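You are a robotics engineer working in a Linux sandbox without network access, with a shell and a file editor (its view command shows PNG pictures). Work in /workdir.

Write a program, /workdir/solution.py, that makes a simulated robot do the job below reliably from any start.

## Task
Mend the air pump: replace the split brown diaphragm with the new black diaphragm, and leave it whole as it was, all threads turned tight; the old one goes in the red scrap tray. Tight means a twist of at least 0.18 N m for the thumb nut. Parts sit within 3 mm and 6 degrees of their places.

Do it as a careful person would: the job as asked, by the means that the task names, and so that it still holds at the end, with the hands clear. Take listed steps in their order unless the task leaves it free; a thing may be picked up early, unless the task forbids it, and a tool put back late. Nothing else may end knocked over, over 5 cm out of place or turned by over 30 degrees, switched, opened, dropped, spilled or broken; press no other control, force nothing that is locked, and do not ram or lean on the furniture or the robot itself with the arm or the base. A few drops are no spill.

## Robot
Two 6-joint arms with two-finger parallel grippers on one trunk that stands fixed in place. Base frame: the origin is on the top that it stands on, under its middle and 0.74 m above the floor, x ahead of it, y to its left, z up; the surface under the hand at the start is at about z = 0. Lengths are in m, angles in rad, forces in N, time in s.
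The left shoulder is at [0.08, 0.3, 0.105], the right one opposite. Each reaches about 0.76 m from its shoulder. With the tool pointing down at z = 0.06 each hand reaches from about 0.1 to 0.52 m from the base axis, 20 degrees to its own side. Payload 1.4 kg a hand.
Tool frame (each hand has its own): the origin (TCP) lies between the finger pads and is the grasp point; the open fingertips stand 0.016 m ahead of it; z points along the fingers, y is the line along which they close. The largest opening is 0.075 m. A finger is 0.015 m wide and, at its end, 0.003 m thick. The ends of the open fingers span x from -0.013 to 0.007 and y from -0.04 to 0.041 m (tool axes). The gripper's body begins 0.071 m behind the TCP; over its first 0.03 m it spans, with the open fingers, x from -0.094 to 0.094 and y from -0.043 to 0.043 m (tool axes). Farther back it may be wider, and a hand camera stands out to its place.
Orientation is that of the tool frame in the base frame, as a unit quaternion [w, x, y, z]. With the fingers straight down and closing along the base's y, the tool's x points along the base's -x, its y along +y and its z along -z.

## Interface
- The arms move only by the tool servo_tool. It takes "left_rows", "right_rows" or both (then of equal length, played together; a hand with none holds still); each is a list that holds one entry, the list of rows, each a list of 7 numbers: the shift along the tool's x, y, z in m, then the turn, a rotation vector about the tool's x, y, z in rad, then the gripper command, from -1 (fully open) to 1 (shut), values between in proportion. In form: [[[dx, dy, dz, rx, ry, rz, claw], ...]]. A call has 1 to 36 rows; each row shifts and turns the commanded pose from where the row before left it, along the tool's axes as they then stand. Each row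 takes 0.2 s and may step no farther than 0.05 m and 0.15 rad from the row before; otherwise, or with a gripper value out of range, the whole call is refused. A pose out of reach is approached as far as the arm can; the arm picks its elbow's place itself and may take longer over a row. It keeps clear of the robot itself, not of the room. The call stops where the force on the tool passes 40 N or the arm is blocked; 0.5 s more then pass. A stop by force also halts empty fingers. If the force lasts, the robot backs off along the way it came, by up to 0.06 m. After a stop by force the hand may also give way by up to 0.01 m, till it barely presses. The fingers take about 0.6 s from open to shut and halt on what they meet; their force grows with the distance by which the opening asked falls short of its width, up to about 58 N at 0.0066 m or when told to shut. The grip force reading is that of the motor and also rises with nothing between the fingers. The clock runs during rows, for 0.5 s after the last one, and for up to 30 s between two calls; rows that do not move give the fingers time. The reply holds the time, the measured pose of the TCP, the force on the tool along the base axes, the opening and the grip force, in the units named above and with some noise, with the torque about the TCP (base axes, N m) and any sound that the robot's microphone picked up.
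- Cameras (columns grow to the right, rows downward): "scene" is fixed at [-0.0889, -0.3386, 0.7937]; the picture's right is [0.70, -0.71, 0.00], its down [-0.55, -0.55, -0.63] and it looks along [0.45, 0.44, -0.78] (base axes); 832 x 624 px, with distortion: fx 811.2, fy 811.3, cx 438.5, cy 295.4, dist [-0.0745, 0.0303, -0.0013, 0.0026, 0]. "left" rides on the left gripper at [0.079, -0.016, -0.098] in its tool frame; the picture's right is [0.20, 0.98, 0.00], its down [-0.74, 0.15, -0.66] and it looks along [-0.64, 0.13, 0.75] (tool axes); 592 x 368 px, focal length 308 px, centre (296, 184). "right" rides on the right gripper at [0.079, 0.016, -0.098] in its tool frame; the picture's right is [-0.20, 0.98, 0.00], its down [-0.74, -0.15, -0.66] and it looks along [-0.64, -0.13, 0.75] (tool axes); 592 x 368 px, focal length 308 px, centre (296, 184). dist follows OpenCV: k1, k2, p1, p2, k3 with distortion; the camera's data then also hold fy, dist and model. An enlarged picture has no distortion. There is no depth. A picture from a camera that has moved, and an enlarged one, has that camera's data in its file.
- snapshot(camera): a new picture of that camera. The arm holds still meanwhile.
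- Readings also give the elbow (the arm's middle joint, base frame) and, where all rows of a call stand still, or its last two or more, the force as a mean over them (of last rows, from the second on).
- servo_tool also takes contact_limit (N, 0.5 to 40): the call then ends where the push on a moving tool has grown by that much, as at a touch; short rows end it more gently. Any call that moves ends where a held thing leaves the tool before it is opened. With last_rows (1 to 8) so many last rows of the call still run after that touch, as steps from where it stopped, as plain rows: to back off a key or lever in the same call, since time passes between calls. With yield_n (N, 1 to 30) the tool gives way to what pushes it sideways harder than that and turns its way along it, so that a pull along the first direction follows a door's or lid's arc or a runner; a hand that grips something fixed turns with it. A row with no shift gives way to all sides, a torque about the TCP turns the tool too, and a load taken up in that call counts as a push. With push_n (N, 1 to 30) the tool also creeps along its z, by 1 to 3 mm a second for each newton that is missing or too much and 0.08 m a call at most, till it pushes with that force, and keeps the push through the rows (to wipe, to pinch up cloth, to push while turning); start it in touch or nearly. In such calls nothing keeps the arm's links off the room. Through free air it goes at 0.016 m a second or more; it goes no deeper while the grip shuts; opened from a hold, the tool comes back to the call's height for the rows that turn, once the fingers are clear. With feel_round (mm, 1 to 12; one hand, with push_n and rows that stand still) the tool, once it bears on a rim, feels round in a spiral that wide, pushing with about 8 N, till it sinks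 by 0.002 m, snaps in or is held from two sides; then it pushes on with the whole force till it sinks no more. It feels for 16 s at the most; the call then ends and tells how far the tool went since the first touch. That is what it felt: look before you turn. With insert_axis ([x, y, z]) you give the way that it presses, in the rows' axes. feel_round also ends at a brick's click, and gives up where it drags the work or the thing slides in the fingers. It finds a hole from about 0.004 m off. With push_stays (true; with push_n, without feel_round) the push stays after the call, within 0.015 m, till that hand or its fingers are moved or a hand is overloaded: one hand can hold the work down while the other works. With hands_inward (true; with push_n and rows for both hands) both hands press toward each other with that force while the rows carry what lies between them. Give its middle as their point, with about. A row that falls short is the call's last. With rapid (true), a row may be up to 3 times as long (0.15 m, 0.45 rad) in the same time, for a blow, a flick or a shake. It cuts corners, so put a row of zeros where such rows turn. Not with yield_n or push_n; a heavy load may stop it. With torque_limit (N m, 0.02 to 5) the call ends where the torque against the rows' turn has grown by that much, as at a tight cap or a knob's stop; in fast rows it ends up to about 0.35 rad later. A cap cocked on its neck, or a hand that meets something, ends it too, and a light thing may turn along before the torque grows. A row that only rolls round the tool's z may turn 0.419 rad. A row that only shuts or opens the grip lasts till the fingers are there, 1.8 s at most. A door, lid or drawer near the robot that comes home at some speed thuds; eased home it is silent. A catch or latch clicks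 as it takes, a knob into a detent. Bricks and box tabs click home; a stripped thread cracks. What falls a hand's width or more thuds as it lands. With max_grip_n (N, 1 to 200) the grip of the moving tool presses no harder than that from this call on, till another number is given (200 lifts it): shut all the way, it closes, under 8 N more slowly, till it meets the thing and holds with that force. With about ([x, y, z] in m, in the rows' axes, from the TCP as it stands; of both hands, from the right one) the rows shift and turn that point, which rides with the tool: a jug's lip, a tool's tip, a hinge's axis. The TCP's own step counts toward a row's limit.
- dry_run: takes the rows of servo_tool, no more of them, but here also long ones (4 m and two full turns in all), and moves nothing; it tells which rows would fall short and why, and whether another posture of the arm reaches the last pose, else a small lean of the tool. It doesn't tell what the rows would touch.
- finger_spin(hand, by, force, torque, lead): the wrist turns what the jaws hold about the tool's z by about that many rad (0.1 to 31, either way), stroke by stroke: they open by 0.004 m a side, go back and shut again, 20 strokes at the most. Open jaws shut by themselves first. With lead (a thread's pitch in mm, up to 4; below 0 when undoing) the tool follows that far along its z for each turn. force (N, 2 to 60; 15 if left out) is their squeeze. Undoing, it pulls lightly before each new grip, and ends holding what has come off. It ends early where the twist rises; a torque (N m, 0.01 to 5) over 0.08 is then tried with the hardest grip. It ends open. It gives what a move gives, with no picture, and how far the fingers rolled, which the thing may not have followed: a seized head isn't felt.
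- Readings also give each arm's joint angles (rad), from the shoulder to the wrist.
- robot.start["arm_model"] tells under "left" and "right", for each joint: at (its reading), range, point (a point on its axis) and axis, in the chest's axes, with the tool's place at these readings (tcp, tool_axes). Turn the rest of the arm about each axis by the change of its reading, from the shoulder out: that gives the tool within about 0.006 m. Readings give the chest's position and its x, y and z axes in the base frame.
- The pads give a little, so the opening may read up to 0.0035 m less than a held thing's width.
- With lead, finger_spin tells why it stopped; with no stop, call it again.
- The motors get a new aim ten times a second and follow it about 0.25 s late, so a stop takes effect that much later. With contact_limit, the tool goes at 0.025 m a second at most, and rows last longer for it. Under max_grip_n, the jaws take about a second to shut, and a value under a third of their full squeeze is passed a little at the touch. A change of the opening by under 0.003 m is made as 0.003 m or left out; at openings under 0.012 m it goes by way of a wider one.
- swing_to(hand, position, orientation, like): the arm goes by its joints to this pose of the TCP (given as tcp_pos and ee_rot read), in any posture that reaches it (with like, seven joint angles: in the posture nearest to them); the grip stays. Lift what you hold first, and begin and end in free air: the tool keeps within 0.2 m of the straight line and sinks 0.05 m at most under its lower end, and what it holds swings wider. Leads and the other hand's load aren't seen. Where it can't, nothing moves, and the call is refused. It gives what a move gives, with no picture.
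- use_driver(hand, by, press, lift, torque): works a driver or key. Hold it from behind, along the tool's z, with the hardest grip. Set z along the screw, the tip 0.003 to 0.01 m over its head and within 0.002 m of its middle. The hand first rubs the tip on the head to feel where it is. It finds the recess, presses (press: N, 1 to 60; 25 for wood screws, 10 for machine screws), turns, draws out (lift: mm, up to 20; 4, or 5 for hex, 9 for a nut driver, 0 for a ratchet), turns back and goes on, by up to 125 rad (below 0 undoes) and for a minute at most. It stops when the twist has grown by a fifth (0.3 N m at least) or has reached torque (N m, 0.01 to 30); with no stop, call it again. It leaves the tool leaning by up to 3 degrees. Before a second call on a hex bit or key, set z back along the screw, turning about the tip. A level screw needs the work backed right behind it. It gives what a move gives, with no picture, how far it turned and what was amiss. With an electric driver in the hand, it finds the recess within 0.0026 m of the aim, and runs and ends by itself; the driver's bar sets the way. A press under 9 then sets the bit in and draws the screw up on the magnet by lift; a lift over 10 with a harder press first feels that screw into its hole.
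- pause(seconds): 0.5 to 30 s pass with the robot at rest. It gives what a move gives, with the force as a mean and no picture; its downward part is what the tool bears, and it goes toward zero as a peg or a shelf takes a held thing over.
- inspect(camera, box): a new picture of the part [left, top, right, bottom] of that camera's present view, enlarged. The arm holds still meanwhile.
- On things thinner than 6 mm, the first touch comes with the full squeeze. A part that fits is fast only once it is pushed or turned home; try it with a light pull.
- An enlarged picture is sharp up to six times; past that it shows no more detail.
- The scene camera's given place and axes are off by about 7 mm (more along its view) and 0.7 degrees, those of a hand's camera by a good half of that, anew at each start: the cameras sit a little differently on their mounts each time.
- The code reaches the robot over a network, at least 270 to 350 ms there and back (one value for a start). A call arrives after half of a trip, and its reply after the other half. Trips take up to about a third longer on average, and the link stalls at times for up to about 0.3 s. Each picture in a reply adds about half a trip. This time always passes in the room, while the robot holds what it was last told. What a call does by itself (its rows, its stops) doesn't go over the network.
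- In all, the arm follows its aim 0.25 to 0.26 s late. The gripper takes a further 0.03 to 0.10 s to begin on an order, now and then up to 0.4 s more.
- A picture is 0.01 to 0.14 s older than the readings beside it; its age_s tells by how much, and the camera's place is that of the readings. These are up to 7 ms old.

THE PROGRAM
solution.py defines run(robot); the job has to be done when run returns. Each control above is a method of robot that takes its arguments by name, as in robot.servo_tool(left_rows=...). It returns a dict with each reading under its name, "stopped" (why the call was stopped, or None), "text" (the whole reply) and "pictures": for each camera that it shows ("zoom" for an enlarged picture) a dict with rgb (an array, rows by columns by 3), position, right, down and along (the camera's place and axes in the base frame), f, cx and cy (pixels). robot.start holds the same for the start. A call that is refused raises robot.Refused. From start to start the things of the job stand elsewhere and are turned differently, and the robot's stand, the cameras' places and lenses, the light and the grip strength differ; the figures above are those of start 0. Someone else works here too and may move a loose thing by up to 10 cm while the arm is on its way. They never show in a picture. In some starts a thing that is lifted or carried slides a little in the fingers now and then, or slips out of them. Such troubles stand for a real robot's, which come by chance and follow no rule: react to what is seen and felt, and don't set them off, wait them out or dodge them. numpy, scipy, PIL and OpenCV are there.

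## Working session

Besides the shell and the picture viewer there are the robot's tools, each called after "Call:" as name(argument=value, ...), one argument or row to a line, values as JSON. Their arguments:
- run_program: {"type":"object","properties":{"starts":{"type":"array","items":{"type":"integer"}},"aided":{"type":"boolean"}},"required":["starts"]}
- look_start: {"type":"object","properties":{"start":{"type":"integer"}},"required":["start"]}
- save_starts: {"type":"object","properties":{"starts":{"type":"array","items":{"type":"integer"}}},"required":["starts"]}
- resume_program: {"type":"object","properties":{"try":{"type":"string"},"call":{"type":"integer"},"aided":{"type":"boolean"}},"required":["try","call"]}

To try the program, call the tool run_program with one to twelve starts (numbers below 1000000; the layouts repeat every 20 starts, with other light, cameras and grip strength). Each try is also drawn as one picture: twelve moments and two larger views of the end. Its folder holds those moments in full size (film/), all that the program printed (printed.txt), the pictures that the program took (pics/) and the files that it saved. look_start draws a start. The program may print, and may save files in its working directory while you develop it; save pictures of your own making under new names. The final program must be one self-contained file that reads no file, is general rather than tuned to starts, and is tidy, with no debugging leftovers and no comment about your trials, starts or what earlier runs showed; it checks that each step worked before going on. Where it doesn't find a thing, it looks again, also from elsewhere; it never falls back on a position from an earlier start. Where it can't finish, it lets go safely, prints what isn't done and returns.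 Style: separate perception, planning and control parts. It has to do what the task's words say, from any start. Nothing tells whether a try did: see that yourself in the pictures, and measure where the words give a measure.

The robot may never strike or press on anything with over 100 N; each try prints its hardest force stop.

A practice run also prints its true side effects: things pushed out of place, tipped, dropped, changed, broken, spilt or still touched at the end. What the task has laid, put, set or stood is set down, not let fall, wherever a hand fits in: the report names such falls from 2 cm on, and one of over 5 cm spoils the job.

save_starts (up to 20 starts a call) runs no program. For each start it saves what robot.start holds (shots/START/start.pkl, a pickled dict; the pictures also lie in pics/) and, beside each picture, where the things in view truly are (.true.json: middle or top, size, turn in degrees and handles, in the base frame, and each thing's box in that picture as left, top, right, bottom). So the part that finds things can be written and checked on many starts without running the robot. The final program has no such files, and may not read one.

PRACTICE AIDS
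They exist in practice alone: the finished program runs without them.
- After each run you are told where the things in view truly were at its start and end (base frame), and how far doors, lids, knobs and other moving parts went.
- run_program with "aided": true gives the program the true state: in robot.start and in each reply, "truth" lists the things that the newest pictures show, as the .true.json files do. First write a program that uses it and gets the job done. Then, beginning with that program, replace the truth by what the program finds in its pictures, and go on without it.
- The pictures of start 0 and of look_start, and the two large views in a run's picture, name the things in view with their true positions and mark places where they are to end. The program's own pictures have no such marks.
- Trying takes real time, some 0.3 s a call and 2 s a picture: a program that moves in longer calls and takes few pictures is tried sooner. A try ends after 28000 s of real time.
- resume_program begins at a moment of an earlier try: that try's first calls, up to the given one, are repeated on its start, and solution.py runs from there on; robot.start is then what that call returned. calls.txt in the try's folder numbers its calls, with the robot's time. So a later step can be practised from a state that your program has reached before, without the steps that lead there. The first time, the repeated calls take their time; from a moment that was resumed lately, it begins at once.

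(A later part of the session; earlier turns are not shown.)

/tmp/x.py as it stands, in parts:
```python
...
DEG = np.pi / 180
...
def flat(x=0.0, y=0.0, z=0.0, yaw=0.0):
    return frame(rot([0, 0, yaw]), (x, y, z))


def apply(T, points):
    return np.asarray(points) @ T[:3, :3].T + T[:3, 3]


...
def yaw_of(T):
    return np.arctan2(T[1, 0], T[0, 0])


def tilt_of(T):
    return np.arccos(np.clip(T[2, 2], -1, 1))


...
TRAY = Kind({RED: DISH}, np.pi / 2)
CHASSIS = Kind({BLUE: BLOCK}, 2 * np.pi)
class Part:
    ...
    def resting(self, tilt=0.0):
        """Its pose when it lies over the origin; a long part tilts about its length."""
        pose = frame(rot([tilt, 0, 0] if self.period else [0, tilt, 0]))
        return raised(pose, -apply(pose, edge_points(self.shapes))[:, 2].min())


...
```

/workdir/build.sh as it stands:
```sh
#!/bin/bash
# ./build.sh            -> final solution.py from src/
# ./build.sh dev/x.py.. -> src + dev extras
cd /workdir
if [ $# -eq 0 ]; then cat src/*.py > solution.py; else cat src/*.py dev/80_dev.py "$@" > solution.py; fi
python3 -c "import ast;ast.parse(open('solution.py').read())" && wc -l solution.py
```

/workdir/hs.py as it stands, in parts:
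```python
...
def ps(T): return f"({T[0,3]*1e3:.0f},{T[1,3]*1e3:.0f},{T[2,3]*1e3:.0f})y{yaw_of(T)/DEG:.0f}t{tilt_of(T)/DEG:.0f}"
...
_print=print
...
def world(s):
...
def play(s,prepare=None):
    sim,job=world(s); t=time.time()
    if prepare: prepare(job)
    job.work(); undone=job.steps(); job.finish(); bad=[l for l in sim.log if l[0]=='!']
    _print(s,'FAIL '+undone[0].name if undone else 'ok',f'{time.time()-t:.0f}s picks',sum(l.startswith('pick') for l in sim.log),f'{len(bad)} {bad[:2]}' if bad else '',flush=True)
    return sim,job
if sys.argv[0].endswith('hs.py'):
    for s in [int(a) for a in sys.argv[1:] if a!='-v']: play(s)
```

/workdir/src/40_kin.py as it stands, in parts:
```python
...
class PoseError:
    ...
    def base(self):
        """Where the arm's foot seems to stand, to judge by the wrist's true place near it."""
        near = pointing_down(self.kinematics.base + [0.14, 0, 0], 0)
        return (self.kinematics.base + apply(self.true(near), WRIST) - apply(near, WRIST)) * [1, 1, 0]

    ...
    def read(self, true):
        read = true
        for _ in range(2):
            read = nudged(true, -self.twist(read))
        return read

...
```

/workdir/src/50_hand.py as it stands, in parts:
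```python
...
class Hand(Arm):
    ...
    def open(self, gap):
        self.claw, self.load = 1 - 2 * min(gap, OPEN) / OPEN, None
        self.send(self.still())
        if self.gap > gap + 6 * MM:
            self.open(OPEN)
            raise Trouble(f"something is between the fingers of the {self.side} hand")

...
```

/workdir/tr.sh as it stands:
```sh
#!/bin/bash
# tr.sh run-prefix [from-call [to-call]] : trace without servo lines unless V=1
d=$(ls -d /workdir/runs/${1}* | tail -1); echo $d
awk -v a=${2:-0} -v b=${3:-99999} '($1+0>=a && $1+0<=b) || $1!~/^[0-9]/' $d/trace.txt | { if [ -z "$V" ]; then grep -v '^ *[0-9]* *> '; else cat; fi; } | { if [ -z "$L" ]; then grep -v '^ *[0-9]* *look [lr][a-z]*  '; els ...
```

```bash
cd /workdir && ./tr.sh 079_start124 530 600 | grep -v leads | cut -c1-170 | head -70
```

```text
/workdir/runs/079_start124
 531 held thumb nut 1 gap24.6 [-0.9 -0. 18.2] L0.63 S0.70 n38 [-0.2 0.1 -0.5 0.4] | slip L0.64 S0.77 n42 [-0.1 0.1 -0.6 1.]
 531 reach_for left -> reach c0.7 (264.0,-22.2,67.0) y60.8 t0.0 tool[60.8 -0.3 0.] 
 531 engage left thumb nut 1 reach c0.7 (264.0,-22.2,67.0) y60.8 t0.0 tool[60.8 -0.3 0.]
 531 line_up left thumb nut 1 reach c0.7 (264.0,-22.2,67.0) y60.8 t0.0 tool[60.8 -0.3 0.]
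 536 held thumb nut 1 gap24.6 [-0.9 -0. 18.2] L0.80 S0.14 n34 BAD [0.1 0.7 1.1 0.1] | slip L0.82 S0.47 n112 [-0. 0.1 2.8 0.2]
 536 confirm pump L0.98 S0.69 n263 v0.48 (280.7,42.8,9.0) y-104.2 t0.0 d [0.5 1. -0.]
 536 stud [66. -0. 58.] same
 539 held thumb nut 1 gap24.6 [-0.9 0.1 21.] L0.69 S0.43 n106 [-0. 0.1 0.2 0.1] | slip L0.68 S0.35 n88 [0.1 0. 0.7 -1.5]
 539 confirm pump L0.96 S0.71 n238 v0.44 (280.8,43.2,9.0) y-104.2 t0.0 d [0.1 0.4 0.]
 539 stud [66.29 0.23 58.] 
 539 = -> (66.3,0.2,58.0) y165.0 t0.0 [1.3s]
 539 feel_height left thumb nut 1 (264.8,-21.1,67.0) y60.8 t0.0
 545 held thumb nut 1 gap24.6 [-0.9 0.1 21.] L0.72 S0.74 n41 [-0. 0. 0.3 0.2] | slip L0.72 S0.74 n41 [-0. 0. 0.2 0.5]
 547 held thumb nut 1 gap24.6 [-1.2 0.2 21.9] L0.77 S0.71 n39 [-0. -0. -0.1 0.2] | slip L0.76 S0.73 n40 [-0. 0. -0.1 0.3]
 549 held thumb nut 1 gap24.6 [-1.2 0.2 21.9] L0.75 S0.66 n36 [-0. -0.1 0. 0.1] | slip L0.75 S0.62 n34 [-0. -0.1 -0.1 0.3]
 551 held thumb nut 1 gap24.6 [-1.2 0.2 21.9] L0.74 S0.66 n36 [-0. -0. 0. 0.1] | slip L0.74 S0.67 n37 [-0. -0. 0.1 0.2]
 553 held thumb nut 1 gap24.6 [-1.2 0.2 21.9] L0.75 S0.68 n37 [-0. -0.1 0. 0.1] | slip L0.75 S0.66 n36 [-0. -0.1 -0.2 0.4]
 555 held thumb nut 1 gap24.6 [-1.2 0.2 21.9] L0.77 S0.76 n42 [-0.1 -0. -0.2 0.2] | slip L0.77 S0.76 n42 [-0. -0. -0.3 0.4]
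 557 held thumb nut 1 gap24.6 [-1.2 0.2 21.9] L0.76 S0.71 n39 [-0.1 -0. -0.2 0.1] | slip L0.76 S0.71 n39 [-0. -0. -0.3 0.3]
 559 held thumb nut 1 gap24.6 [-1.2 0.2 21.9] L0.75 S0.73 n40 [-0.1 -0.1 -0.2 0.1] | slip L0.75 S0.73 n40 [-0. -0.1 -0.3 0.2]
 561 held thumb nut 1 gap24.6 [-1.2 0.2 21.9] L0.76 S0.62 n34 [-0.1 -0.1 -0.2 0.1] | slip L0.76 S0.62 n34 [-0. -0.1 -0.4 0.4]
 563 held thumb nut 1 gap24.6 [-1.2 0.2 21.9] L0.75 S0.65 n36 [-0.1 -0.1 -0.3 0.2] | slip L0.75 S0.69 n38 [-0. -0.1 -0.4 0.4]
 565 held thumb nut 1 gap24.6 [-1.2 0.2 21.9] L0.74 S0.57 n31 [-0.1 -0.1 -0.2 0.2] | slip L0.74 S0.65 n36 [-0. -0.1 -0.5 0.5]
 567 !!! Trouble: the thumb nut 1 does not go onto its pins.
 567 === STEP 14 screw on and tighten the thumb nut 1 | real 1095s cpu 85s sim 1018s
 567 make_safe 
 568 start_nut thumb nut 1
 568 fetch thumb nut 1
 568 reach_for left -> reach c1.0 (264.8,-21.1,67.0) y-164.2 t0.0 tool[-164.3 -0.6 0.1] 
 568 engage left thumb nut 1 reach c1.0 (264.8,-21.1,67.0) y-164.2 t0.0 tool[-164.3 -0.6 0.1]
 568 line_up left thumb nut 1 reach c1.0 (264.8,-21.1,67.0) y-164.2 t0.0 tool[-164.3 -0.6 0.1]
 573 held thumb nut 1 gap24.6 [-1.2 0.2 21.9] L0.85 S0.42 n105 [-0. 0. -0.3 -0.4] | slip L0.84 S0.42 n105 [-0. -0. -0.1 -0.7]
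 573 confirm pump L0.92 S0.67 n216 v0.22 (281.6,41.7,9.0) y-104.8 t0.0 d [0.7 -1.5 -0.6]
 573 stud [66.29 0.23 58.] same
 576 held thumb nut 1 gap24.6 [-1.2 0.2 21.9] L0.84 S0.44 n110 [0.1 -0. -0.4 -0.1] | slip L0.83 S0.35 n88 [-0.1 -0. 0.3 -1.6]
 576 confirm pump L0.92 S0.70 n207 v0.21 (281.6,41.8,9.0) y-104.8 t0.0 d [0.1 0.1 0.]
 576 stud [66.29 0.23 58.] same
 576 = -> (66.3,0.2,58.0) y-60.0 t0.0 [1.1s]
 576 feel_height left thumb nut 1 (264.9,-22.4,67.0) y-164.8 t0.0
 580 held thumb nut 1 gap24.6 [-1.2 0.2 21.9] L0.83 S0.66 n37 [-0.2 -0.1 -0.1 0.2] | slip L0.83 S0.70 n38 [-0.1 -0.1 -0.4 0.5]
 582 held thumb nut 1 gap24.6 [-1.1 0.1 21.5] L0.83 S0.70 n38 [-0.1 0. 0.1 0.3] | slip L0.83 S0.70 n38 [-0. -0. -0. 0.6]
 584 held thumb nut 1 gap24.6 [-1.1 0.1 21.5] L0.83 S0.63 n35 [-0.1 -0. 0.2 0.3] | slip L0.83 S0.63 n35 [-0. -0.1 0.1 0.6]
 586 held thumb nut 1 gap24.6 [-1.1 0.1 21.5] L0.84 S0.60 n33 [-0.1 -0.1 0.5 0.1] | slip L0.83 S0.64 n35 [-0.1 -0.2 -0. 0.7]
 586 = -> (264.9,-22.4,67.0) y-164.8 t0.0 [2.1s]
 587 plan_strokes thumb nut 1 left -> strokes left c0.4 -157..43 lean4 
 593 confirm pump L0.92 S0.59 n246 v0.45 (280.7,42.1,9.0) y-103.4 t0.0 d [-0.9 0.3 1.4]
 593 seated thumb nut 1 L0.96 S0.63 n110 [0.8 -0. 5.3 0.1 0.6 -0.]
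```

```bash
cd /workdir && cat > t190.py <<'E'
import sys; sys.argv=['x']
exec(open('hs.py').read())
for s in range(20):
    sim,job=world(s); b=job.bench; B=inv(b.board)
    f=lambda T:(np.round((B@T)[:2,3]*1e3).astype(int).tolist(),int(yaw_of(B@T)/DEG))
    _print(s,np.round(b.board[:2,3]*1e3),int(yaw_of(b.board)/DEG),'pump',*f(b.pump.pose),'tray',*f(b.tray.pose),'new',f(b.new.pose)[0],int(tilt_of(b.new.pose)/DEG),'bases',np.round(job.hands[0].base[:2]*1e3))
E
python3 t190.py
```

```text
0 [358.  32.] -92 pump [-36, -51] -18 tray [215, -61] 0 new [-182, -98] 0 bases [ 60. 300.]
1 [320.  81.] -89 pump [9, -22] 31 tray [159, -75] 93 new [-151, -103] 0 bases [ 60. 300.]
2 [310. 101.] -88 pump [16, 39] -10 tray [215, -60] 0 new [-201, -46] 0 bases [ 60. 300.]
3 [320. 100.] -90 pump [46, -43] 20 tray [215, -60] 0 new [-229, -102] 0 bases [ 60. 300.]
4 [309.  85.] -93 pump [54, -25] -12 tray [215, -60] 0 new [-144, -126] 0 bases [ 60. 300.]
5 [320. 100.] -90 pump [-7, 31] 57 tray [215, -60] 0 new [-150, -157] 25 bases [ 60. 300.]
6 [361.  41.] -91 pump [-21, -5] 2 tray [151, -50] 153 new [-163, -155] 29 bases [ 60. 300.]
7 [371.  24.] -91 pump [-10, 13] 6 tray [158, -70] -100 new [-192, -120] 0 bases [ 60. 300.]
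8 [355.  42.] -95 pump [-45, 23] 12 tray [154, -93] 146 new [-203, -57] 0 bases [ 60. 300.]
9 [365. -32.] -89 pump [-164, 24] -20 tray [155, -63] 110 new [-164, -84] 0 bases [ 60. 300.]
10 [366.  53.] -88 pump [-13, -85] -6 tray [214, -62] 0 new [-223, 7] 0 bases [ 60. 300.]
11 [ 370. -115.] -89 pump [50, -44] 27 tray [215, -59] 0 new [-168, -177] 131 bases [ 60. 300.]
12 [ 354. -224.] -91 pump [52, 4] 30 tray [215, -59] 0 new [-173, -102] 0 bases [ 60. 300.]
13 [310. 101.] -93 pump [47, -76] -19 tray [215, -60] 0 new [-196, -177] 131 bases [ 60. 300.]
14 [308. 100.] -89 pump [5, -27] -5 tray [214, -62] 0 new [-164, -108] 0 bases [ 60. 300.]
15 [320. 100.] -90 pump [71, -36] -18 tray [215, -60] 0 new [-178, -46] 0 bases [ 60. 300.]
16 [305.  74.] -91 pump [17, -2] -45 tray [215, -58] 0 new [-206, -72] 0 bases [ 60. 300.]
17 [ 320. -159.] -88 pump [29, -9] 20 tray [215, -62] 0 new [-224, -115] 0 bases [ 60. 300.]
18 [370.  51.] -90 pump [-69, -3] -1 tray [140, -113] 156 new [-220, -78] 0 bases [ 60. 300.]
19 [ 313. -199.] -88 pump [10, 1] 56 tray [215, -60] 0 new [-246, -54] 0 bases [ 60. 300.]
```

```bash
cd /workdir && nproc && cat > ml.py <<'E'
# Monte Carlo over layouts (planning only): python3 ml.py [-v] first last
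import sys; A=[a for a in sys.argv[1:] if a!='-v']
exec(open('hs.py').read().replace("sys.argv[0].endswith('hs.py')","False"))
def layout(seed):
    r=np.random.default_rng(seed); u=r.uniform
    def prep(job):
        b=job.bench
        b.board=flat(u(.305,.372),u(-.225,.101),0,(-90+u(-5,5))*DEG)
        while True:
            pump=flat(u(-.08,.075) if u()<.9 else u(-.17,-.08),u(-.085,.04),.009,u(-58,58)*DEG+np.pi*(u()<.3))
            tray=flat(.215,-.06,.009) if u()<.7 else flat(u(.14,.2),u(-.11,-.04),.009,u(0,6))
            new=flat(u(-.25,-.14),u(-.125,.01),.009,u(0,6))
            P=apply(pump,CHASSIS.footprint)[:,:2]; T=apply(tray,TRAY.footprint)[:,:2]
            if cKDTree(P).query(T)[0].min()>.025 and norm(P-new[:2,3],axis=1).min()>.05 and np.abs(P[:,1]).max()<.145: break
        if u()<.25: new=flat(u(-.22,-.14),u(-.185,-.165),0,u(0,6))@b.new.resting(131*DEG)
        b.pump.pose,b.tray.pose,b.new.pose=b.board@pump,b.board@tray,b.board@new
        _print('seed',seed,'board',ps(b.board),'pump',ps(b.pump.pose),'tray',ps(b.tray.pose),'new',ps(b.new.pose),end=' :: ')
    return prep
for seed in range(int(A[0]),int(A[1])):
    try: play(seed%20,layout(seed))
    except Exception as e: _print('CRASH',traceback.format_exc()[-400:],flush=True)
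E
for k in 0 1; do nohup python3 ml.py $((k*50)) $((k*50+50)) > /tmp/ml$k.txt 2>&1 & done; sleep 120; cat /tmp/ml?.txt | cut -c1-260
```

```text
2
seed 0 board (348,-137,0)y-95t0 pump (373,-185,9)y-82t0 tray (271,-347,9)y-95t0 new (345,11,9)y-94t0 :: 0 ok 29s picks 7 
seed 1 board (339,85,0)y-94t0 pump (290,46,9)y81t0 tray (266,-126,9)y-94t0 new (264,318,9)y164t0 :: 1 ok 30s picks 7 
seed 2 board (323,-128,0)y-87t0 pump (329,-140,9)y57t0 tray (274,-346,9)y-87t0 new (264,47,9)y-35t0 :: 2 ok 29s picks 7 
seed 3 board (311,-148,0)y-87t0 pump (276,-84,9)y91t0 tray (236,-299,9)y91t0 new (254,52,9)y167t0 :: 3 ok 30s picks 7 
seed 50 board (358,47,0)y-90t0 pump (328,88,9)y-109t0 tray (300,-169,9)y-90t0 new (248,210,9)y109t0 :: 10 ok 30s picks 7 
seed 51 board (368,-125,0)y-92t0 pump (308,-164,9)y-57t0 tray (299,-337,9)y-92t0 new (198,43,18)y68t131 :: 11 ok 34s picks 8 
seed 52 board (346,-38,0)y-90t0 pump (382,-43,9)y78t0 tray (287,-253,9)y-90t0 new (180,175,18)y112t131 :: 12 ok 43s picks 9 
```

```bash
cd /workdir && ./build.sh && python3 lint.py && tail -8 solution.py && md5sum solution.py && cp solution.py ck/final_080.py
```

```text
2793 solution.py
unused globals []
unused attrs []
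unknown attrs []
lines 2793 over 120: 0


def run(robot):
    job = Job(robot)
    job.work()
    undone = [step.name for step in job.steps()]
    job.finish()
    print(f"Not done: {'; '.join(undone)}." if undone else "The pump is mended.")
8c5015fac2071208ad8e93e014cdd3e6  solution.py
```

Call:
run_program(
  starts=[144,145,146,147,148,149,150,160,161,163,175,177],
  aided=false,
)

```text
start 144: the program ran to its end; ended at 1642 s after 886 calls; force stops 0; side effects: none; picture: runs/080_start144/film.png
truly, at the start (base frame, m): air pump chassis middle [0.281, 0.032, 0.043], turned -105.0 degrees; air pump cover middle [0.281, 0.032, 0.049], turned -105.0 degrees; new black diaphragm middle [0.191, 0.235, 0.022], turned -74.0 degrees; thumb nut middle [0.298, 0.095, 0.075], turned -105.0 degrees; thumb nut middle [0.264, -0.032, 0.075], turned -105.0 degrees; scrap top [0.238, -0.127, 0.013], turned -93.0 degrees; grey project board middle [0.309, 0.085, 0.005], turned -93.0 degrees; red scrap tray middle [0.238, -0.127, 0.02], turned -93.0 degrees; air pump leaflet middle [0.583, 0.093, 0.133], turned -90.0 degrees; orange towel middle [0.389, 0.569, 0.022], its own corners [[0.479, 0.58, 0.003], [0.396, 0.669, 0.003], [0.305, 0.68, 0.022], [0.308, 0.441, 0.005]], 30% lying open; cream laundry basket middle [0.54, -0.635, 0.045], turned 90.0 degrees; teal t-shirt middle [0.544, -0.658, 0.046], its own corners (two of the hem, then the upper outer ends) [[0.662, -0.655, 0.007], [0.533, -0.676, 0.005], [0.63, -0.528, 0.006], [0.622, -0.722, 0.005]], the middle of its top edge [0.428, -0.627, 0.007], 13% lying open
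truly, at the end (base frame, m): air pump chassis middle [0.279, 0.033, 0.043], turned -106.0 degrees; air pump cover middle [0.28, 0.032, 0.049], turned -106.0 degrees; thumb nut middle [0.298, 0.096, 0.075], turned -87.0 degrees; thumb nut middle [0.261, -0.031, 0.075], turned -7.0 degrees; split brown diaphragm middle [0.238, -0.126, 0.026], turned -138.0 degrees; scrap top [0.238, -0.127, 0.013], turned -93.0 degrees; orange towel middle [0.389, 0.569, 0.022], its own corners [[0.479, 0.58, 0.003], [0.396, 0.669, 0.003], [0.305, 0.68, 0.022], [0.308, 0.441, 0.005]], 30% lying open; red scrap tray middle [0.238, -0.127, 0.02], turned -93.0 degrees; folded teal t-shirt middle [0.129, -0.669, 0.029], turned -89.0 degrees; folded teal t-shirt middle [0.146, -0.664, 0.009], turned -91.0 degrees; cream laundry basket middle [0.54, -0.635, 0.045], turned 90.0 degrees; teal t-shirt middle [0.544, -0.658, 0.046], its own corners (two of the hem, then the upper outer ends) [[0.662, -0.655, 0.007], [0.533, -0.676, 0.005], [0.63, -0.528, 0.006], [0.622, -0.722, 0.005]], the middle of its top edge [0.428, -0.627, 0.007], 13% lying open; grey project board middle [0.309, 0.085, 0.005], turned -93.0 degrees
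Trouble: the new diaphragm has moved.
The pump is mended.

start 145: the program ran to its end; ended at 1869 s after 1050 calls; force stops 0; side effects: none; picture: runs/080_start145/film.png
truly, at the start (base frame, m): air pump chassis middle [0.351, 0.107, 0.043], turned -33.0 degrees; air pump cover middle [0.351, 0.107, 0.049], turned -33.0 degrees; new black diaphragm middle [0.163, 0.25, 0.018], turned 80.0 degrees; thumb nut middle [0.295, 0.143, 0.075], turned -33.0 degrees; thumb nut middle [0.406, 0.071, 0.075], turned -33.0 degrees; scrap top [0.26, -0.115, 0.013], turned -90.0 degrees; grey project board middle [0.32, 0.1, 0.005], turned -90.0 degrees; red scrap tray middle [0.26, -0.115, 0.02], turned -90.0 degrees; air pump leaflet middle [0.584, 0.097, 0.133], turned -89.0 degrees; orange towel middle [0.389, 0.569, 0.022], its own corners [[0.479, 0.58, 0.003], [0.396, 0.669, 0.003], [0.305, 0.68, 0.022], [0.308, 0.441, 0.005]], 30% lying open; cream laundry basket middle [0.54, -0.635, 0.045], turned 90.0 degrees; teal t-shirt middle [0.544, -0.658, 0.046], its own corners (two of the hem, then the upper outer ends) [[0.662, -0.655, 0.007], [0.533, -0.676, 0.005], [0.63, -0.528, 0.006], [0.622, -0.722, 0.005]], the middle of its top edge [0.428, -0.627, 0.007], 13% lying open
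truly, at the end (base frame, m): air pump chassis middle [0.352, 0.11, 0.043], turned -33.0 degrees; air pump cover middle [0.351, 0.111, 0.049], turned -32.0 degrees; thumb nut middle [0.297, 0.146, 0.075], turned 176.0 degrees; thumb nut middle [0.408, 0.075, 0.075], turned -102.0 degrees; split brown diaphragm middle [0.26, -0.113, 0.026], turned -15.0 degrees; scrap top [0.26, -0.115, 0.013], turned -90.0 degrees; orange towel middle [0.389, 0.569, 0.022], its own corners [[0.479, 0.58, 0.003], [0.396, 0.669, 0.003], [0.305, 0.68, 0.022], [0.308, 0.441, 0.005]], 30% lying open; folded teal t-shirt middle [0.129, -0.669, 0.029], turned -89.0 degrees; folded teal t-shirt middle [0.146, -0.664, 0.009], turned -91.0 degrees; red scrap tray middle [0.26, -0.115, 0.02], turned -90.0 degrees; cream laundry basket middle [0.54, -0.635, 0.045], turned 90.0 degrees; teal t-shirt middle [0.544, -0.658, 0.046], its own corners (two of the hem, then the upper outer ends) [[0.662, -0.655, 0.007], [0.533, -0.676, 0.005], [0.63, -0.528, 0.006], [0.622, -0.722, 0.005]], the middle of its top edge [0.428, -0.627, 0.007], 13% lying open; grey project board middle [0.32, 0.1, 0.005], turned -90.0 degrees
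The pump is mended.

start 146: the program ran to its end; ended at 2050 s after 1092 calls; force stops 0; side effects: none; picture: runs/080_start146/film.png
truly, at the start (base frame, m): air pump chassis middle [0.356, 0.062, 0.043], turned -89.0 degrees; air pump cover middle [0.356, 0.062, 0.049], turned -89.0 degrees; new black diaphragm middle [0.209, 0.207, 0.018], turned 157.0 degrees; thumb nut middle [0.355, 0.128, 0.075], turned -89.0 degrees; thumb nut middle [0.357, -0.004, 0.075], turned -89.0 degrees; scrap top [0.308, -0.109, 0.013], turned 62.0 degrees; red scrap tray middle [0.308, -0.109, 0.02], turned 62.0 degrees; orange towel middle [0.439, 0.519, 0.022], its own corners [[0.529, 0.53, 0.003], [0.446, 0.619, 0.003], [0.355, 0.63, 0.022], [0.358, 0.391, 0.005]], 30% lying open; grey project board middle [0.361, 0.041, 0.005], turned -91.0 degrees; air pump leaflet middle [0.645, 0.021, 0.133], turned -89.0 degrees; cream laundry basket middle [0.59, -0.685, 0.045], turned 90.0 degrees
truly, at the end (base frame, m): air pump chassis middle [0.358, 0.061, 0.043], turned -94.0 degrees; air pump cover middle [0.358, 0.06, 0.049], turned -93.0 degrees; thumb nut middle [0.362, 0.127, 0.075], turned 113.0 degrees; thumb nut middle [0.353, -0.005, 0.075], turned 1.0 degrees; split brown diaphragm middle [0.309, -0.112, 0.026], turned 17.0 degrees; scrap top [0.308, -0.109, 0.013], turned 62.0 degrees; orange towel middle [0.439, 0.519, 0.022], its own corners [[0.529, 0.53, 0.003], [0.446, 0.619, 0.003], [0.355, 0.63, 0.022], [0.358, 0.391, 0.005]], 30% lying open; folded teal t-shirt middle [0.179, -0.719, 0.029], turned -89.0 degrees; folded teal t-shirt middle [0.196, -0.714, 0.009], turned -91.0 degrees; red scrap tray middle [0.308, -0.109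, 0.02], turned 62.0 degrees
Trouble: the cover has slipped out of the left hand.
Trouble: the right hand does not get to its place (it falls short).
The pump is mended.

start 147: the program ran to its end; ended at 1860 s after 943 calls; force stops 0; side effects: none; picture: runs/080_start147/film.png
truly, at the start (base frame, m): air pump chassis middle [0.384, 0.034, 0.043], turned -84.0 degrees; air pump cover middle [0.384, 0.034, 0.049], turned -84.0 degrees; new black diaphragm middle [0.254, 0.218, 0.022], turned -142.0 degrees; thumb nut middle [0.377, 0.1, 0.075], turned -84.0 degrees; thumb nut middle [0.391, -0.031, 0.075], turned -84.0 degrees; red scrap tray middle [0.298, -0.133, 0.02], turned 169.0 degrees; orange towel middle [0.439, 0.519, 0.022], its own corners [[0.529, 0.53, 0.003], [0.446, 0.619, 0.003], [0.355, 0.63, 0.022], [0.358, 0.391, 0.005]], 30% lying open; air pump leaflet middle [0.639, 0.131, 0.133], turned -89.0 degrees; grey project board middle [0.371, 0.024, 0.005], turned -91.0 degrees; cream laundry basket middle [0.59, -0.685, 0.045], turned 90.0 degrees
truly, at the end (base frame, m): air pump chassis middle [0.385, 0.034, 0.043], turned -85.0 degrees; air pump cover middle [0.386, 0.033, 0.049], turned -85.0 degrees; thumb nut middle [0.379, 0.1, 0.075], turned 49.0 degrees; thumb nut middle [0.391, -0.032, 0.075], turned -1.0 degrees; split brown diaphragm middle [0.299, -0.132, 0.026], turned -117.0 degrees; scrap top [0.297, -0.133, 0.013], turned 169.0 degrees; orange towel middle [0.439, 0.519, 0.022], its own corners [[0.529, 0.53, 0.003], [0.446, 0.619, 0.003], [0.355, 0.63, 0.022], [0.358, 0.391, 0.005]], 30% lying open; folded teal t-shirt middle [0.179, -0.719, 0.029], turned -89.0 degrees; folded teal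 t-shirt middle [0.196, -0.714, 0.009], turned -91.0 degrees; red scrap tray middle [0.297, -0.133, 0.02], turned 169.0 degrees
Trouble: the new diaphragm seems to lie where no hand can move it.
Trouble: the new diaphragm has moved.
Trouble: the cover is not to be seen where it was.
The pump is mended.

start 148: the program ran to its end; ended at 1928 s after 1139 calls; force stops 0; side effects: none; picture: runs/080_start148/film.png
truly, at the start (base frame, m): air pump chassis middle [0.382, 0.085, 0.043], turned -83.0 degrees; air pump cover middle [0.382, 0.085, 0.049], turned -83.0 degrees; new black diaphragm middle [0.316, 0.249, 0.022], turned 62.0 degrees; thumb nut middle [0.374, 0.151, 0.075], turned -83.0 degrees; thumb nut middle [0.39, 0.02, 0.075], turned -83.0 degrees; orange towel middle [0.439, 0.519, 0.022], its own corners [[0.529, 0.53, 0.003], [0.446, 0.619, 0.003], [0.355, 0.63, 0.022], [0.358, 0.391, 0.005]], 30% lying open; red scrap tray middle [0.249, -0.103, 0.02], turned 51.0 degrees; grey project board middle [0.355, 0.042, 0.005], turned -95.0 degrees; air pump leaflet middle [0.641, 0.069, 0.133], turned -88.0 degrees; cream laundry basket middle [0.59, -0.685, 0.045], turned 90.0 degrees
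truly, at the end (base frame, m): air pump chassis middle [0.386, 0.087, 0.043], turned -85.0 degrees; air pump cover middle [0.386, 0.088, 0.049], turned -85.0 degrees; thumb nut middle [0.381, 0.152, 0.075], turned 123.0 degrees; thumb nut middle [0.392, 0.021, 0.075], turned -34.0 degrees; orange towel middle [0.439, 0.519, 0.022], its own corners [[0.529, 0.53, 0.003], [0.446, 0.619, 0.003], [0.355, 0.63, 0.022], [0.358, 0.391, 0.005]], 30% lying open; folded teal t-shirt middle [0.179, -0.719, 0.029], turned -89.0 degrees; folded teal t-shirt middle [0.196, -0.714, 0.009], turned -91.0 degrees; red scrap tray middle [0.249, -0.103, 0.02], turned 51.0 degrees
The pump is mended.

start 149: the program ran to its end; ended at 1708 s after 902 calls; force stops 0; side effects: none; picture: runs/080_start149/film.png
truly, at the start (base frame, m): air pump chassis middle [0.386, 0.132, 0.043], turned -109.0 degrees; air pump cover middle [0.386, 0.132, 0.049], turned -109.0 degrees; new black diaphragm middle [0.278, 0.131, 0.022], turned -99.0 degrees; thumb nut middle [0.407, 0.194, 0.075], turned -109.0 degrees; scrap top [0.305, -0.188, 0.013], turned 21.0 degrees; orange towel middle [0.439, 0.419, 0.022], its own corners [[0.529, 0.43, 0.003], [0.446, 0.519, 0.003], [0.355, 0.53, 0.022], [0.358, 0.291, 0.005]], 30% lying open; red scrap tray middle [0.305, -0.188, 0.02], turned 21.0 degrees; grey project board middle [0.365, -0.032, 0.005], turned -89.0 degrees; air pump leaflet middle [0.634, -0.114, 0.133], turned -88.0 degrees
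truly, at the end (base frame, m): air pump chassis middle [0.384, 0.133, 0.043], turned -109.0 degrees; air pump cover middle [0.384, 0.133, 0.049], turned -108.0 degrees; thumb nut middle [0.406, 0.195, 0.075], turned -100.0 degrees; thumb nut middle [0.363, 0.071, 0.075], turned 81.0 degrees; split brown diaphragm middle [0.307, -0.186, 0.026], turned -114.0 degrees; scrap top [0.305, -0.188, 0.013], turned 21.0 degrees; orange towel middle [0.439, 0.419, 0.022], its own corners [[0.529, 0.43, 0.003], [0.446, 0.519, 0.003], [0.355, 0.53, 0.022], [0.358, 0.291, 0.005]], 30% lying open; red scrap tray middle [0.305, -0.188, 0.02], turned 21.0 degrees; folded teal t-shirt middle [0.179, -0.819, 0.029], turned -89.0 degrees; folded teal t-shirt middle [0.196, -0.814, 0.009], turned -91.0 degrees
Trouble: the new diaphragm has moved.
Trouble: the old diaphragm seems to lie where no hand can move it.
The pump is mended.

start 150: the program ran to its end; ended at 1739 s after 987 calls; force stops 0; side effects: none; picture: runs/080_start150/film.png
truly, at the start (base frame, m): air pump chassis middle [0.281, 0.063, 0.043], turned -94.0 degrees; air pump cover middle [0.281, 0.063, 0.049], turned -94.0 degrees; new black diaphragm middle [0.365, 0.276, 0.022], turned -116.0 degrees; thumb nut middle [0.286, 0.129, 0.075], turned -94.0 degrees; thumb nut middle [0.276, -0.003, 0.075], turned -94.0 degrees; scrap top [0.312, -0.163, 0.013], turned -88.0 degrees; red scrap tray middle [0.312, -0.163, 0.02], turned -88.0 degrees; orange towel middle [0.439, 0.519, 0.022], its own corners [[0.529, 0.53, 0.003], [0.446, 0.619, 0.003], [0.355, 0.63, 0.022], [0.358, 0.391, 0.005]], 30% lying open; grey project board middle [0.366, 0.053, 0.005], turned -88.0 degrees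; air pump leaflet middle [0.641, 0.017, 0.133], turned -91.0 degrees; cream laundry basket middle [0.59, -0.685, 0.045], turned 90.0 degrees
truly, at the end (base frame, m): air pump chassis middle [0.282, 0.063, 0.043], turned -97.0 degrees; air pump cover middle [0.282, 0.063, 0.049], turned -96.0 degrees; thumb nut middle [0.289, 0.129, 0.075], turned -41.0 degrees; thumb nut middle [0.274, -0.003, 0.075], turned 3.0 degrees; split brown diaphragm middle [0.315, -0.164, 0.026], turned -105.0 degrees; scrap top [0.312, -0.163, 0.013], turned -88.0 degrees; orange towel middle [0.439, 0.519, 0.022], its own corners [[0.529, 0.53, 0.003], [0.446, 0.619, 0.003], [0.355, 0.63, 0.022], [0.358, 0.391, 0.005]], 30% lying open; folded teal t-shirt middle [0.179, -0.719, 0.029], turned -89.0 degrees; folded teal t-shirt middle [0.196, -0.714, 0.009], turned -91.0 degrees; red scrap tray middle [0.312, -0.163, 0.02], turned -88.0 degrees
Trouble: the new diaphragm has moved.
The pump is mended.

start 160: the program ran to its end; ended at 1559 s after 837 calls; force stops 0; side effects: none; picture: runs/080_start160/film.png
truly, at the start (base frame, m): air pump chassis middle [0.308, 0.07, 0.043], turned -110.0 degrees; air pump cover middle [0.308, 0.07, 0.049], turned -110.0 degrees; new black diaphragm middle [0.266, 0.217, 0.022], turned -105.0 degrees; thumb nut middle [0.33, 0.132, 0.075], turned -110.0 degrees; thumb nut middle [0.285, 0.008, 0.075], turned -110.0 degrees; red scrap tray middle [0.29, -0.181, 0.02], turned -92.0 degrees; orange towel middle [0.439, 0.519, 0.022], its own corners [[0.529, 0.53, 0.003], [0.446, 0.619, 0.003], [0.355, 0.63, 0.022], [0.358, 0.391, 0.005]], 30% lying open; grey project board middle [0.358, 0.032, 0.005],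 turned -92.0 degrees; air pump leaflet middle [0.638, 0.029, 0.133], turned -93.0 degrees; cream laundry basket middle [0.59, -0.685, 0.045], turned 90.0 degrees
truly, at the end (base frame, m): air pump chassis middle [0.307, 0.07, 0.043], turned -110.0 degrees; air pump cover middle [0.307, 0.071, 0.049], turned -111.0 degrees; thumb nut middle [0.329, 0.132, 0.075], turned 101.0 degrees; thumb nut middle [0.284, 0.008, 0.075], turned -22.0 degrees; split brown diaphragm middle [0.293, -0.165, 0.026], turned -2.0 degrees; scrap top [0.29, -0.18, 0.013], turned -93.0 degrees; orange towel middle [0.439, 0.519, 0.022], its own corners [[0.529, 0.53, 0.003], [0.446, 0.619, 0.003], [0.355, 0.63, 0.022], [0.358, 0.391, 0.005]], 30% lying open; folded teal t-shirt middle [0.179, -0.719, 0.029], turned -89.0 degrees; folded teal t-shirt middle [0.196, -0.714, 0.009], turned -91.0 degrees; red scrap tray middle [0.29, -0.18, 0.02], turned -93.0 degrees
Trouble: the thumb nut 1 is not to be seen where it was.
The pump is mended.

start 161: the program ran to its end; ended at 1590 s after 864 calls; force stops 0; side effects: none; picture: runs/080_start161/film.png
truly, at the start (base frame, m): air pump chassis middle [0.298, 0.072, 0.043], turned -58.0 degrees; air pump cover middle [0.298, 0.072, 0.049], turned -58.0 degrees; new black diaphragm middle [0.214, 0.23, 0.022], turned -55.0 degrees; thumb nut middle [0.263, 0.128, 0.075], turned -58.0 degrees; thumb nut middle [0.333, 0.016, 0.075], turned -58.0 degrees; scrap top [0.248, -0.079, 0.013], turned 4.0 degrees; grey project board middle [0.32, 0.081, 0.005], turned -89.0 degrees; red scrap tray middle [0.248, -0.079, 0.02], turned 4.0 degrees; orange towel middle [0.389, 0.569, 0.022], its own corners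 [[0.479, 0.58, 0.003], [0.396, 0.669, 0.003], [0.305, 0.68, 0.022], [0.308, 0.441, 0.005]], 30% lying open; air pump leaflet middle [0.593, 0.025, 0.133], turned -91.0 degrees; cream laundry basket middle [0.54, -0.635, 0.045], turned 90.0 degrees; teal t-shirt middle [0.544, -0.658, 0.046], its own corners (two of the hem, then the upper outer ends) [[0.662, -0.655, 0.007], [0.533, -0.676, 0.005], [0.63, -0.528, 0.006], [0.622, -0.722, 0.005]], the middle of its top edge [0.428, -0.627, 0.007], 13% lying open
truly, at the end (base frame, m): air pump chassis middle [0.297, 0.073, 0.043], turned -57.0 degrees; air pump cover middle [0.296, 0.073, 0.049], turned -57.0 degrees; thumb nut middle [0.261, 0.129, 0.075], turned -41.0 degrees; thumb nut middle [0.332, 0.017, 0.075], turned 165.0 degrees; split brown diaphragm middle [0.25, -0.077, 0.026], turned 49.0 degrees; scrap top [0.248, -0.079, 0.013], turned 4.0 degrees; folded teal t-shirt middle [0.129, -0.669, 0.029], turned -89.0 degrees; folded teal t-shirt middle [0.146, -0.664, 0.009], turned -91.0 degrees; red scrap tray middle [0.248, -0.079, 0.02], turned 4.0 degrees; cream laundry basket middle [0.54, -0.635, 0.045], turned 90.0 degrees; teal t-shirt middle [0.544, -0.658, 0.046], its own corners (two of the hem, then the upper outer ends) [[0.662, -0.655, 0.007], [0.533, -0.676, 0.005], [0.63, -0.528, 0.006], [0.622, -0.722, 0.005]], the middle of its top edge [0.428, -0.627, 0.007], 13% lying open; grey project board middle [0.32, 0.081, 0.005], turned -89.0 degrees
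Trouble: there is no clear way for the right hand.
The pump is mended.

start 163: the program ran to its end; ended at 1602 s after 845 calls; force stops 0; side effects: none; picture: runs/080_start163/film.png
truly, at the start (base frame, m): air pump chassis middle [0.277, 0.054, 0.043], turned -70.0 degrees; air pump cover middle [0.277, 0.054, 0.049], turned -70.0 degrees; new black diaphragm middle [0.218, 0.329, 0.022], turned 43.0 degrees; thumb nut middle [0.255, 0.116, 0.075], turned -70.0 degrees; thumb nut middle [0.299, -0.008, 0.075], turned -70.0 degrees; scrap top [0.26, -0.115, 0.013], turned -90.0 degrees; grey project board middle [0.32, 0.1, 0.005], turned -90.0 degrees; red scrap tray middle [0.26, -0.115, 0.02], turned -90.0 degrees; air pump leaflet middle [0.585, 0.1, 0.133], turned -90.0 degrees; orange towel middle [0.389, 0.569, 0.022], its own corners [[0.479, 0.58, 0.003], [0.396, 0.669, 0.003], [0.305, 0.68, 0.022], [0.308, 0.441, 0.005]], 30% lying open; cream laundry basket middle [0.54, -0.635, 0.045], turned 90.0 degrees; teal t-shirt middle [0.544, -0.658, 0.046], its own corners (two of the hem, then the upper outer ends) [[0.662, -0.655, 0.007], [0.533, -0.676, 0.005], [0.63, -0.528, 0.006], [0.622, -0.722, 0.005]], the middle of its top edge [0.428, -0.627, 0.007], 13% lying open
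truly, at the end (base frame, m): air pump chassis middle [0.276, 0.055, 0.043], turned -71.0 degrees; air pump cover middle [0.276, 0.056, 0.049], turned -71.0 degrees; thumb nut middle [0.255, 0.117, 0.075], turned -59.0 degrees; thumb nut middle [0.298, -0.008, 0.075], turned -73.0 degrees; split brown diaphragm middle [0.26, -0.112, 0.026], turned -15.0 degrees; scrap top [0.26, -0.115, 0.013], turned -90.0 degrees; orange towel middle [0.389, 0.569, 0.022], its own corners [[0.479, 0.58, 0.003], [0.396, 0.669, 0.003], [0.305, 0.68, 0.022], [0.308, 0.441, 0.005]], 30% lying open; folded teal t-shirt middle [0.129, -0.669, 0.029], turned -89.0 degrees; folded teal t-shirt middle [0.146, -0.664, 0.009], turned -91.0 degrees; red scrap tray middle [0.26, -0.115, 0.02], turned -90.0 degrees; cream laundry basket middle [0.54, -0.635, 0.045], turned 90.0 degrees; teal t-shirt middle [0.544, -0.658, 0.046], its own corners (two of the hem, then the upper outer ends) [[0.662, -0.655, 0.007], [0.533, -0.676, 0.005], [0.63, -0.528, 0.006], [0.622, -0.722, 0.005]], the middle of its top edge [0.428, -0.627, 0.007], 13% lying open; grey project board middle [0.32, 0.1, 0.005], turned -90.0 degrees
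The pump is mended.

start 175: the program ran to its end; ended at 1800 s after 982 calls; force stops 0; side effects: none; picture: runs/080_start175/film.png
truly, at the start (base frame, m): air pump chassis middle [0.284, 0.029, 0.043], turned -108.0 degrees; air pump cover middle [0.284, 0.029, 0.049], turned -108.0 degrees; new black diaphragm middle [0.274, 0.278, 0.022], turned -151.0 degrees; thumb nut middle [0.305, 0.091, 0.075], turned -108.0 degrees; thumb nut middle [0.263, -0.034, 0.075], turned -108.0 degrees; scrap top [0.26, -0.115, 0.013], turned -90.0 degrees; grey project board middle [0.32, 0.1, 0.005], turned -90.0 degrees; red scrap tray middle [0.26, -0.115, 0.02], turned -90.0 degrees; orange towel middle [0.389, 0.569, 0.022], its own corners [[0.479, 0.58, 0.003], [0.396, 0.669, 0.003], [0.305, 0.68, 0.022], [0.308, 0.441, 0.005]], 30% lying open; air pump leaflet middle [0.577, 0.027, 0.133], turned -90.0 degrees; cream laundry basket middle [0.54, -0.635, 0.045], turned 90.0 degrees; teal t-shirt middle [0.544, -0.658, 0.046], its own corners (two of the hem, then the upper outer ends) [[0.662, -0.655, 0.007], [0.533, -0.676, 0.005], [0.63, -0.528, 0.006], [0.622, -0.722, 0.005]], the middle of its top edge [0.428, -0.627, 0.007], 13% lying open
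truly, at the end (base frame, m): air pump chassis middle [0.288, 0.03, 0.043], turned -114.0 degrees; air pump cover middle [0.289, 0.031, 0.049], turned -114.0 degrees; thumb nut middle [0.315, 0.09, 0.075], turned -110.0 degrees; thumb nut middle [0.262, -0.03, 0.075], turned 70.0 degrees; split brown diaphragm middle [0.261, -0.114, 0.026], turned 15.0 degrees; scrap top [0.26, -0.115, 0.013], turned -90.0 degrees; orange towel middle [0.389, 0.569, 0.022], its own corners [[0.479, 0.58, 0.003], [0.396, 0.669, 0.003], [0.305, 0.68, 0.022], [0.308, 0.441, 0.005]], 30% lying open; folded teal t-shirt middle [0.129, -0.669, 0.029], turned -89.0 degrees; folded teal t-shirt middle [0.146, -0.664, 0.009], turned -91.0 degrees; red scrap tray middle [0.26, -0.115, 0.02], turned -90.0 degrees; cream laundry basket middle [0.54, -0.635, 0.045], turned 90.0 degrees; teal t-shirt middle [0.544, -0.658, 0.046], its own corners (two of the hem, then the upper outer ends) [[0.662, -0.655, 0.007], [0.533, -0.676, 0.005], [0.63, -0.528, 0.006], [0.622, -0.722, 0.005]], the middle of its top edge [0.428, -0.627, 0.007], 13% lying open; grey project board middle [0.32, 0.1, 0.005], turned -90.0 degrees
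The pump is mended.

start 177: the program ran to its end; ended at 1621 s after 920 calls; force stops 0; side effects: none; picture: runs/080_start177/film.png
truly, at the start (base frame, m): air pump chassis middle [0.312, -0.188, 0.043], turned -67.0 degrees; air pump cover middle [0.312, -0.188, 0.049], turned -67.0 degrees; new black diaphragm middle [0.197, 0.061, 0.022], turned -8.0 degrees; thumb nut middle [0.285, -0.127, 0.075], turned -67.0 degrees; thumb nut middle [0.338, -0.249, 0.075], turned -67.0 degrees; scrap top [0.266, -0.376, 0.013], turned -88.0 degrees; orange towel middle [0.389, 0.319, 0.022], its own corners [[0.479, 0.33, 0.003], [0.396, 0.419, 0.003], [0.305, 0.43, 0.022], [0.308, 0.191, 0.005]], 30% lying open; red scrap tray middle [0.266, -0.376, 0.02], turned -88.0 degrees; grey project board middle [0.32, -0.159, 0.005], turned -88.0 degrees; air pump leaflet middle [0.585, -0.17, 0.133], turned -90.0 degrees
truly, at the end (base frame, m): air pump chassis middle [0.312, -0.19, 0.043], turned -65.0 degrees; magnet arm middle [0.312, -0.187, 0.052], turned -65.0 degrees; air pump cover middle [0.314, -0.19, 0.049], turned -66.0 degrees; thumb nut middle [0.285, -0.129, 0.075], turned 140.0 degrees; thumb nut middle [0.34, -0.25, 0.075], turned -67.0 degrees; split brown diaphragm middle [0.269, -0.375, 0.026], turned 2.0 degrees; scrap top [0.266, -0.376, 0.013], turned -88.0 degrees; red scrap tray middle [0.266, -0.376, 0.02], turned -88.0 degrees; orange towel middle [0.389, 0.319, 0.022], its own corners [[0.479, 0.33, 0.003], [0.396, 0.419, 0.003], [0.305, 0.43, 0.022], [0.308, 0.191, 0.005]], 30% lying open; grey project board middle [0.321, -0.16, 0.005], turned -88.0 degrees
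Trouble: the cover does not go onto its pins.
Trouble: the thumb nut 2 does not go onto its pins.
Trouble: the thumb nut 2 does not go onto its pins.
The pump is mended.
```

```bash
cd /workdir; cat /tmp/ml?.txt | grep -c ' ok '; grep -v ' ok [0-9]*s picks [0-9]* $' /tmp/ml?.txt | cut -c1-330; ls runs/080_start148 runs/080_start148/film | tr '\n' ' '; cat mg.py
```

```text
100
/tmp/ml0.txt:seed 4 board (368,-58,0)y-85t0 pump (332,-76,9)y130t0 tray (336,-234,9)y79t0 new (333,142,9)y-107t0 :: 4 ok 32s picks 7 1 ['!short left (351,-100,101)y130t166 -0.13']
/tmp/ml0.txt:seed 6 board (341,-113,0)y-91t0 pump (358,-185,9)y122t0 tray (276,-327,9)y-91t0 new (171,96,18)y-10t131 :: 6 ok 207s picks 9 1 ['! Trouble: there is no clear way for the left hand.']
/tmp/ml0.txt:seed 49 board (329,-32,0)y-91t0 pump (360,-64,9)y97t0 tray (265,-245,9)y-91t0 new (213,134,9)y-158t0 :: 9 ok 36s picks 7 5 ['!short left (367,-93,97)y97t166 -0.19', '!short left (367,-93,90)y97t166 -0.13']
/tmp/ml1.txt:seed 64 board (368,-54,0)y-94t0 pump (350,23,9)y-146t0 tray (292,-264,9)y-94t0 new (261,104,9)y101t0 :: 4 ok 58s picks 7 2 ['!short right (376,42,96)y-146t172 -0.1', '!short right (376,42,100)y-146t172 -0.14']
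/tmp/ml1.txt:seed 90 board (330,-3,0)y-90t0 pump (261,-31,9)y-67t0 tray (271,-218,9)y-90t0 new (222,247,9)y-162t0 :: 10 ok 41s picks 7 1 ['! Trouble: there is no clear way for the left hand.']
runs/080_start148: calls.txt film film.png pics printed.txt solution.py  runs/080_start148/film: 00_0s.png 01_56s.png 02_122s.png 03_188s.png 04_290s.png 05_446s.png 06_687s.png 07_897s.png 08_1104s.png 09_1294s.png 10_1592s.png 11_1928s.png import sys,cv2,numpy as np
out=sys.argv[1]; cols=int(sys.argv[2]); sc=float(sys.argv[3]); fs=sys.argv[4:]
ims=[cv2.imread(f) for f in fs]
ims=[cv2.resize(i,None,fx=sc,fy=sc,interpolation=cv2.INTER_AREA if sc<1 else cv2.INTER_CUBIC) for i in ims]
h=max(i.shape[0] for i in ims); w=max(i.shape[1] for i in ims)
rows=(len(ims)+cols-1)//cols
M=np.zeros((rows*h,cols*w,3),np.uint8)
for k,(i,f) in enumerate(zip(ims,fs)):
    i=i.copy(); p=f.split('/'); cv2.putText(i,(p[1] if p[0]=='runs' else '')+' '+p[-1][:-4],(4,14),0,0.45,(0,255,255),1)
    M[k//cols*h:k//cols*h+i.shape[0],k%cols*w:k%cols*w+i.shape[1]]=i
cv2.imwrite(out,M)
```

View /workdir/runs/080_start149/film.png

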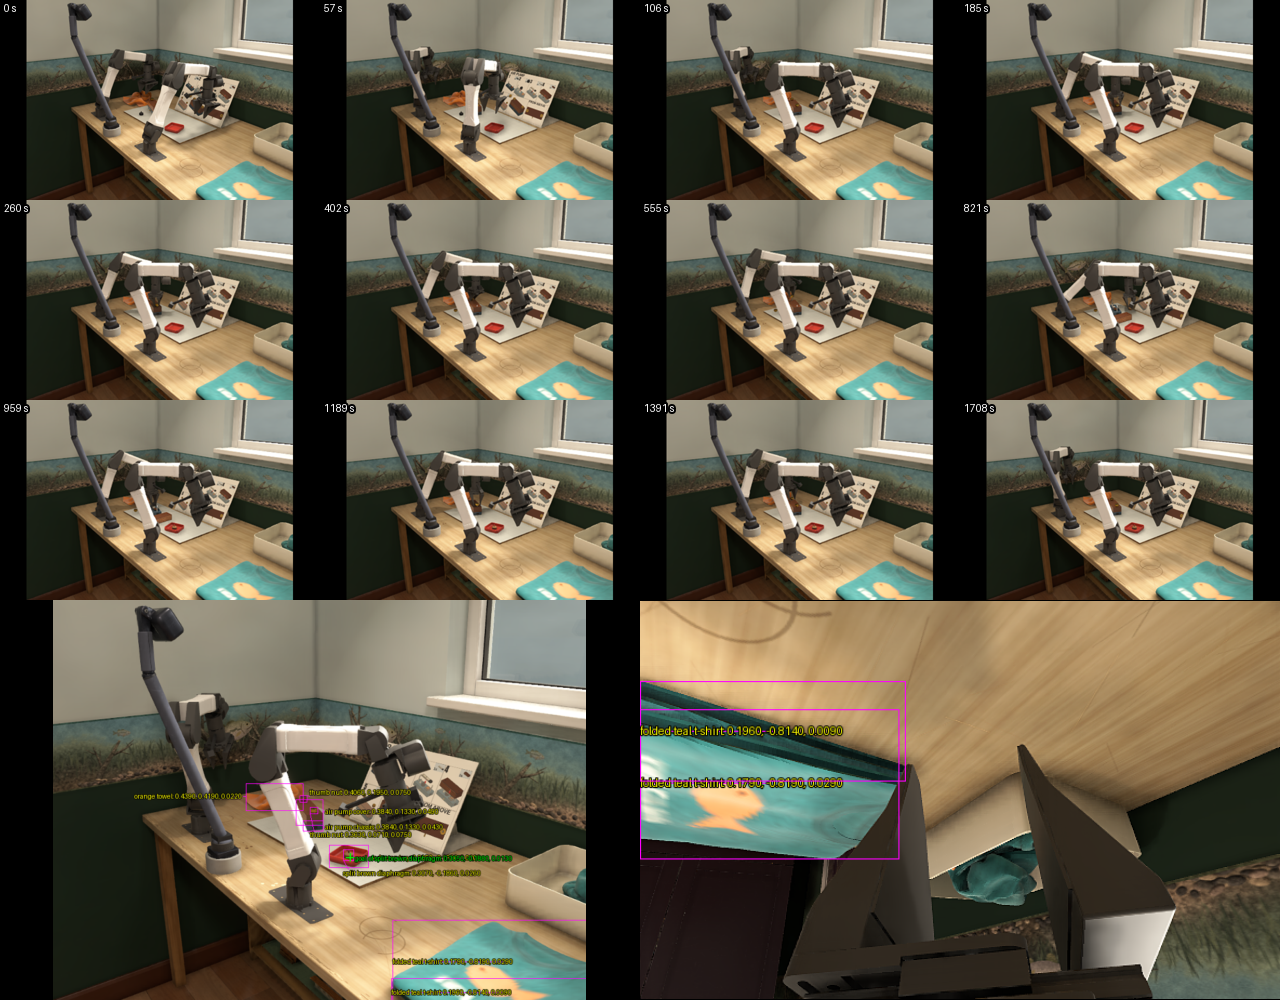

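```bash
cd /workdir && ls runs/080_start148/pics | wc -l; ls runs/080_start148/pics | tail -24 | tr '\n' ' '; tail -5 runs/080_start148/calls.txt
```

```text
630
959_left.json 959_left.png 961_left.json 961_left.png 963_left.json 963_left.png 965_left.json 965_left.png 968_left.json 968_left.png 972_left.json 972_left.png 976_left.json 976_left.png 980_left.json 980_left.png 986_left.json 986_left.png 989_left.json 989_left.png 994_left.json 994_left.png 997_left.json 997_left.png 1135 1913.2 s servo_tool
1136 1913.6 s snapshot
1137 1919.2 s servo_tool
1138 1919.5 s snapshot
1139 1928.1 s servo_tool
```

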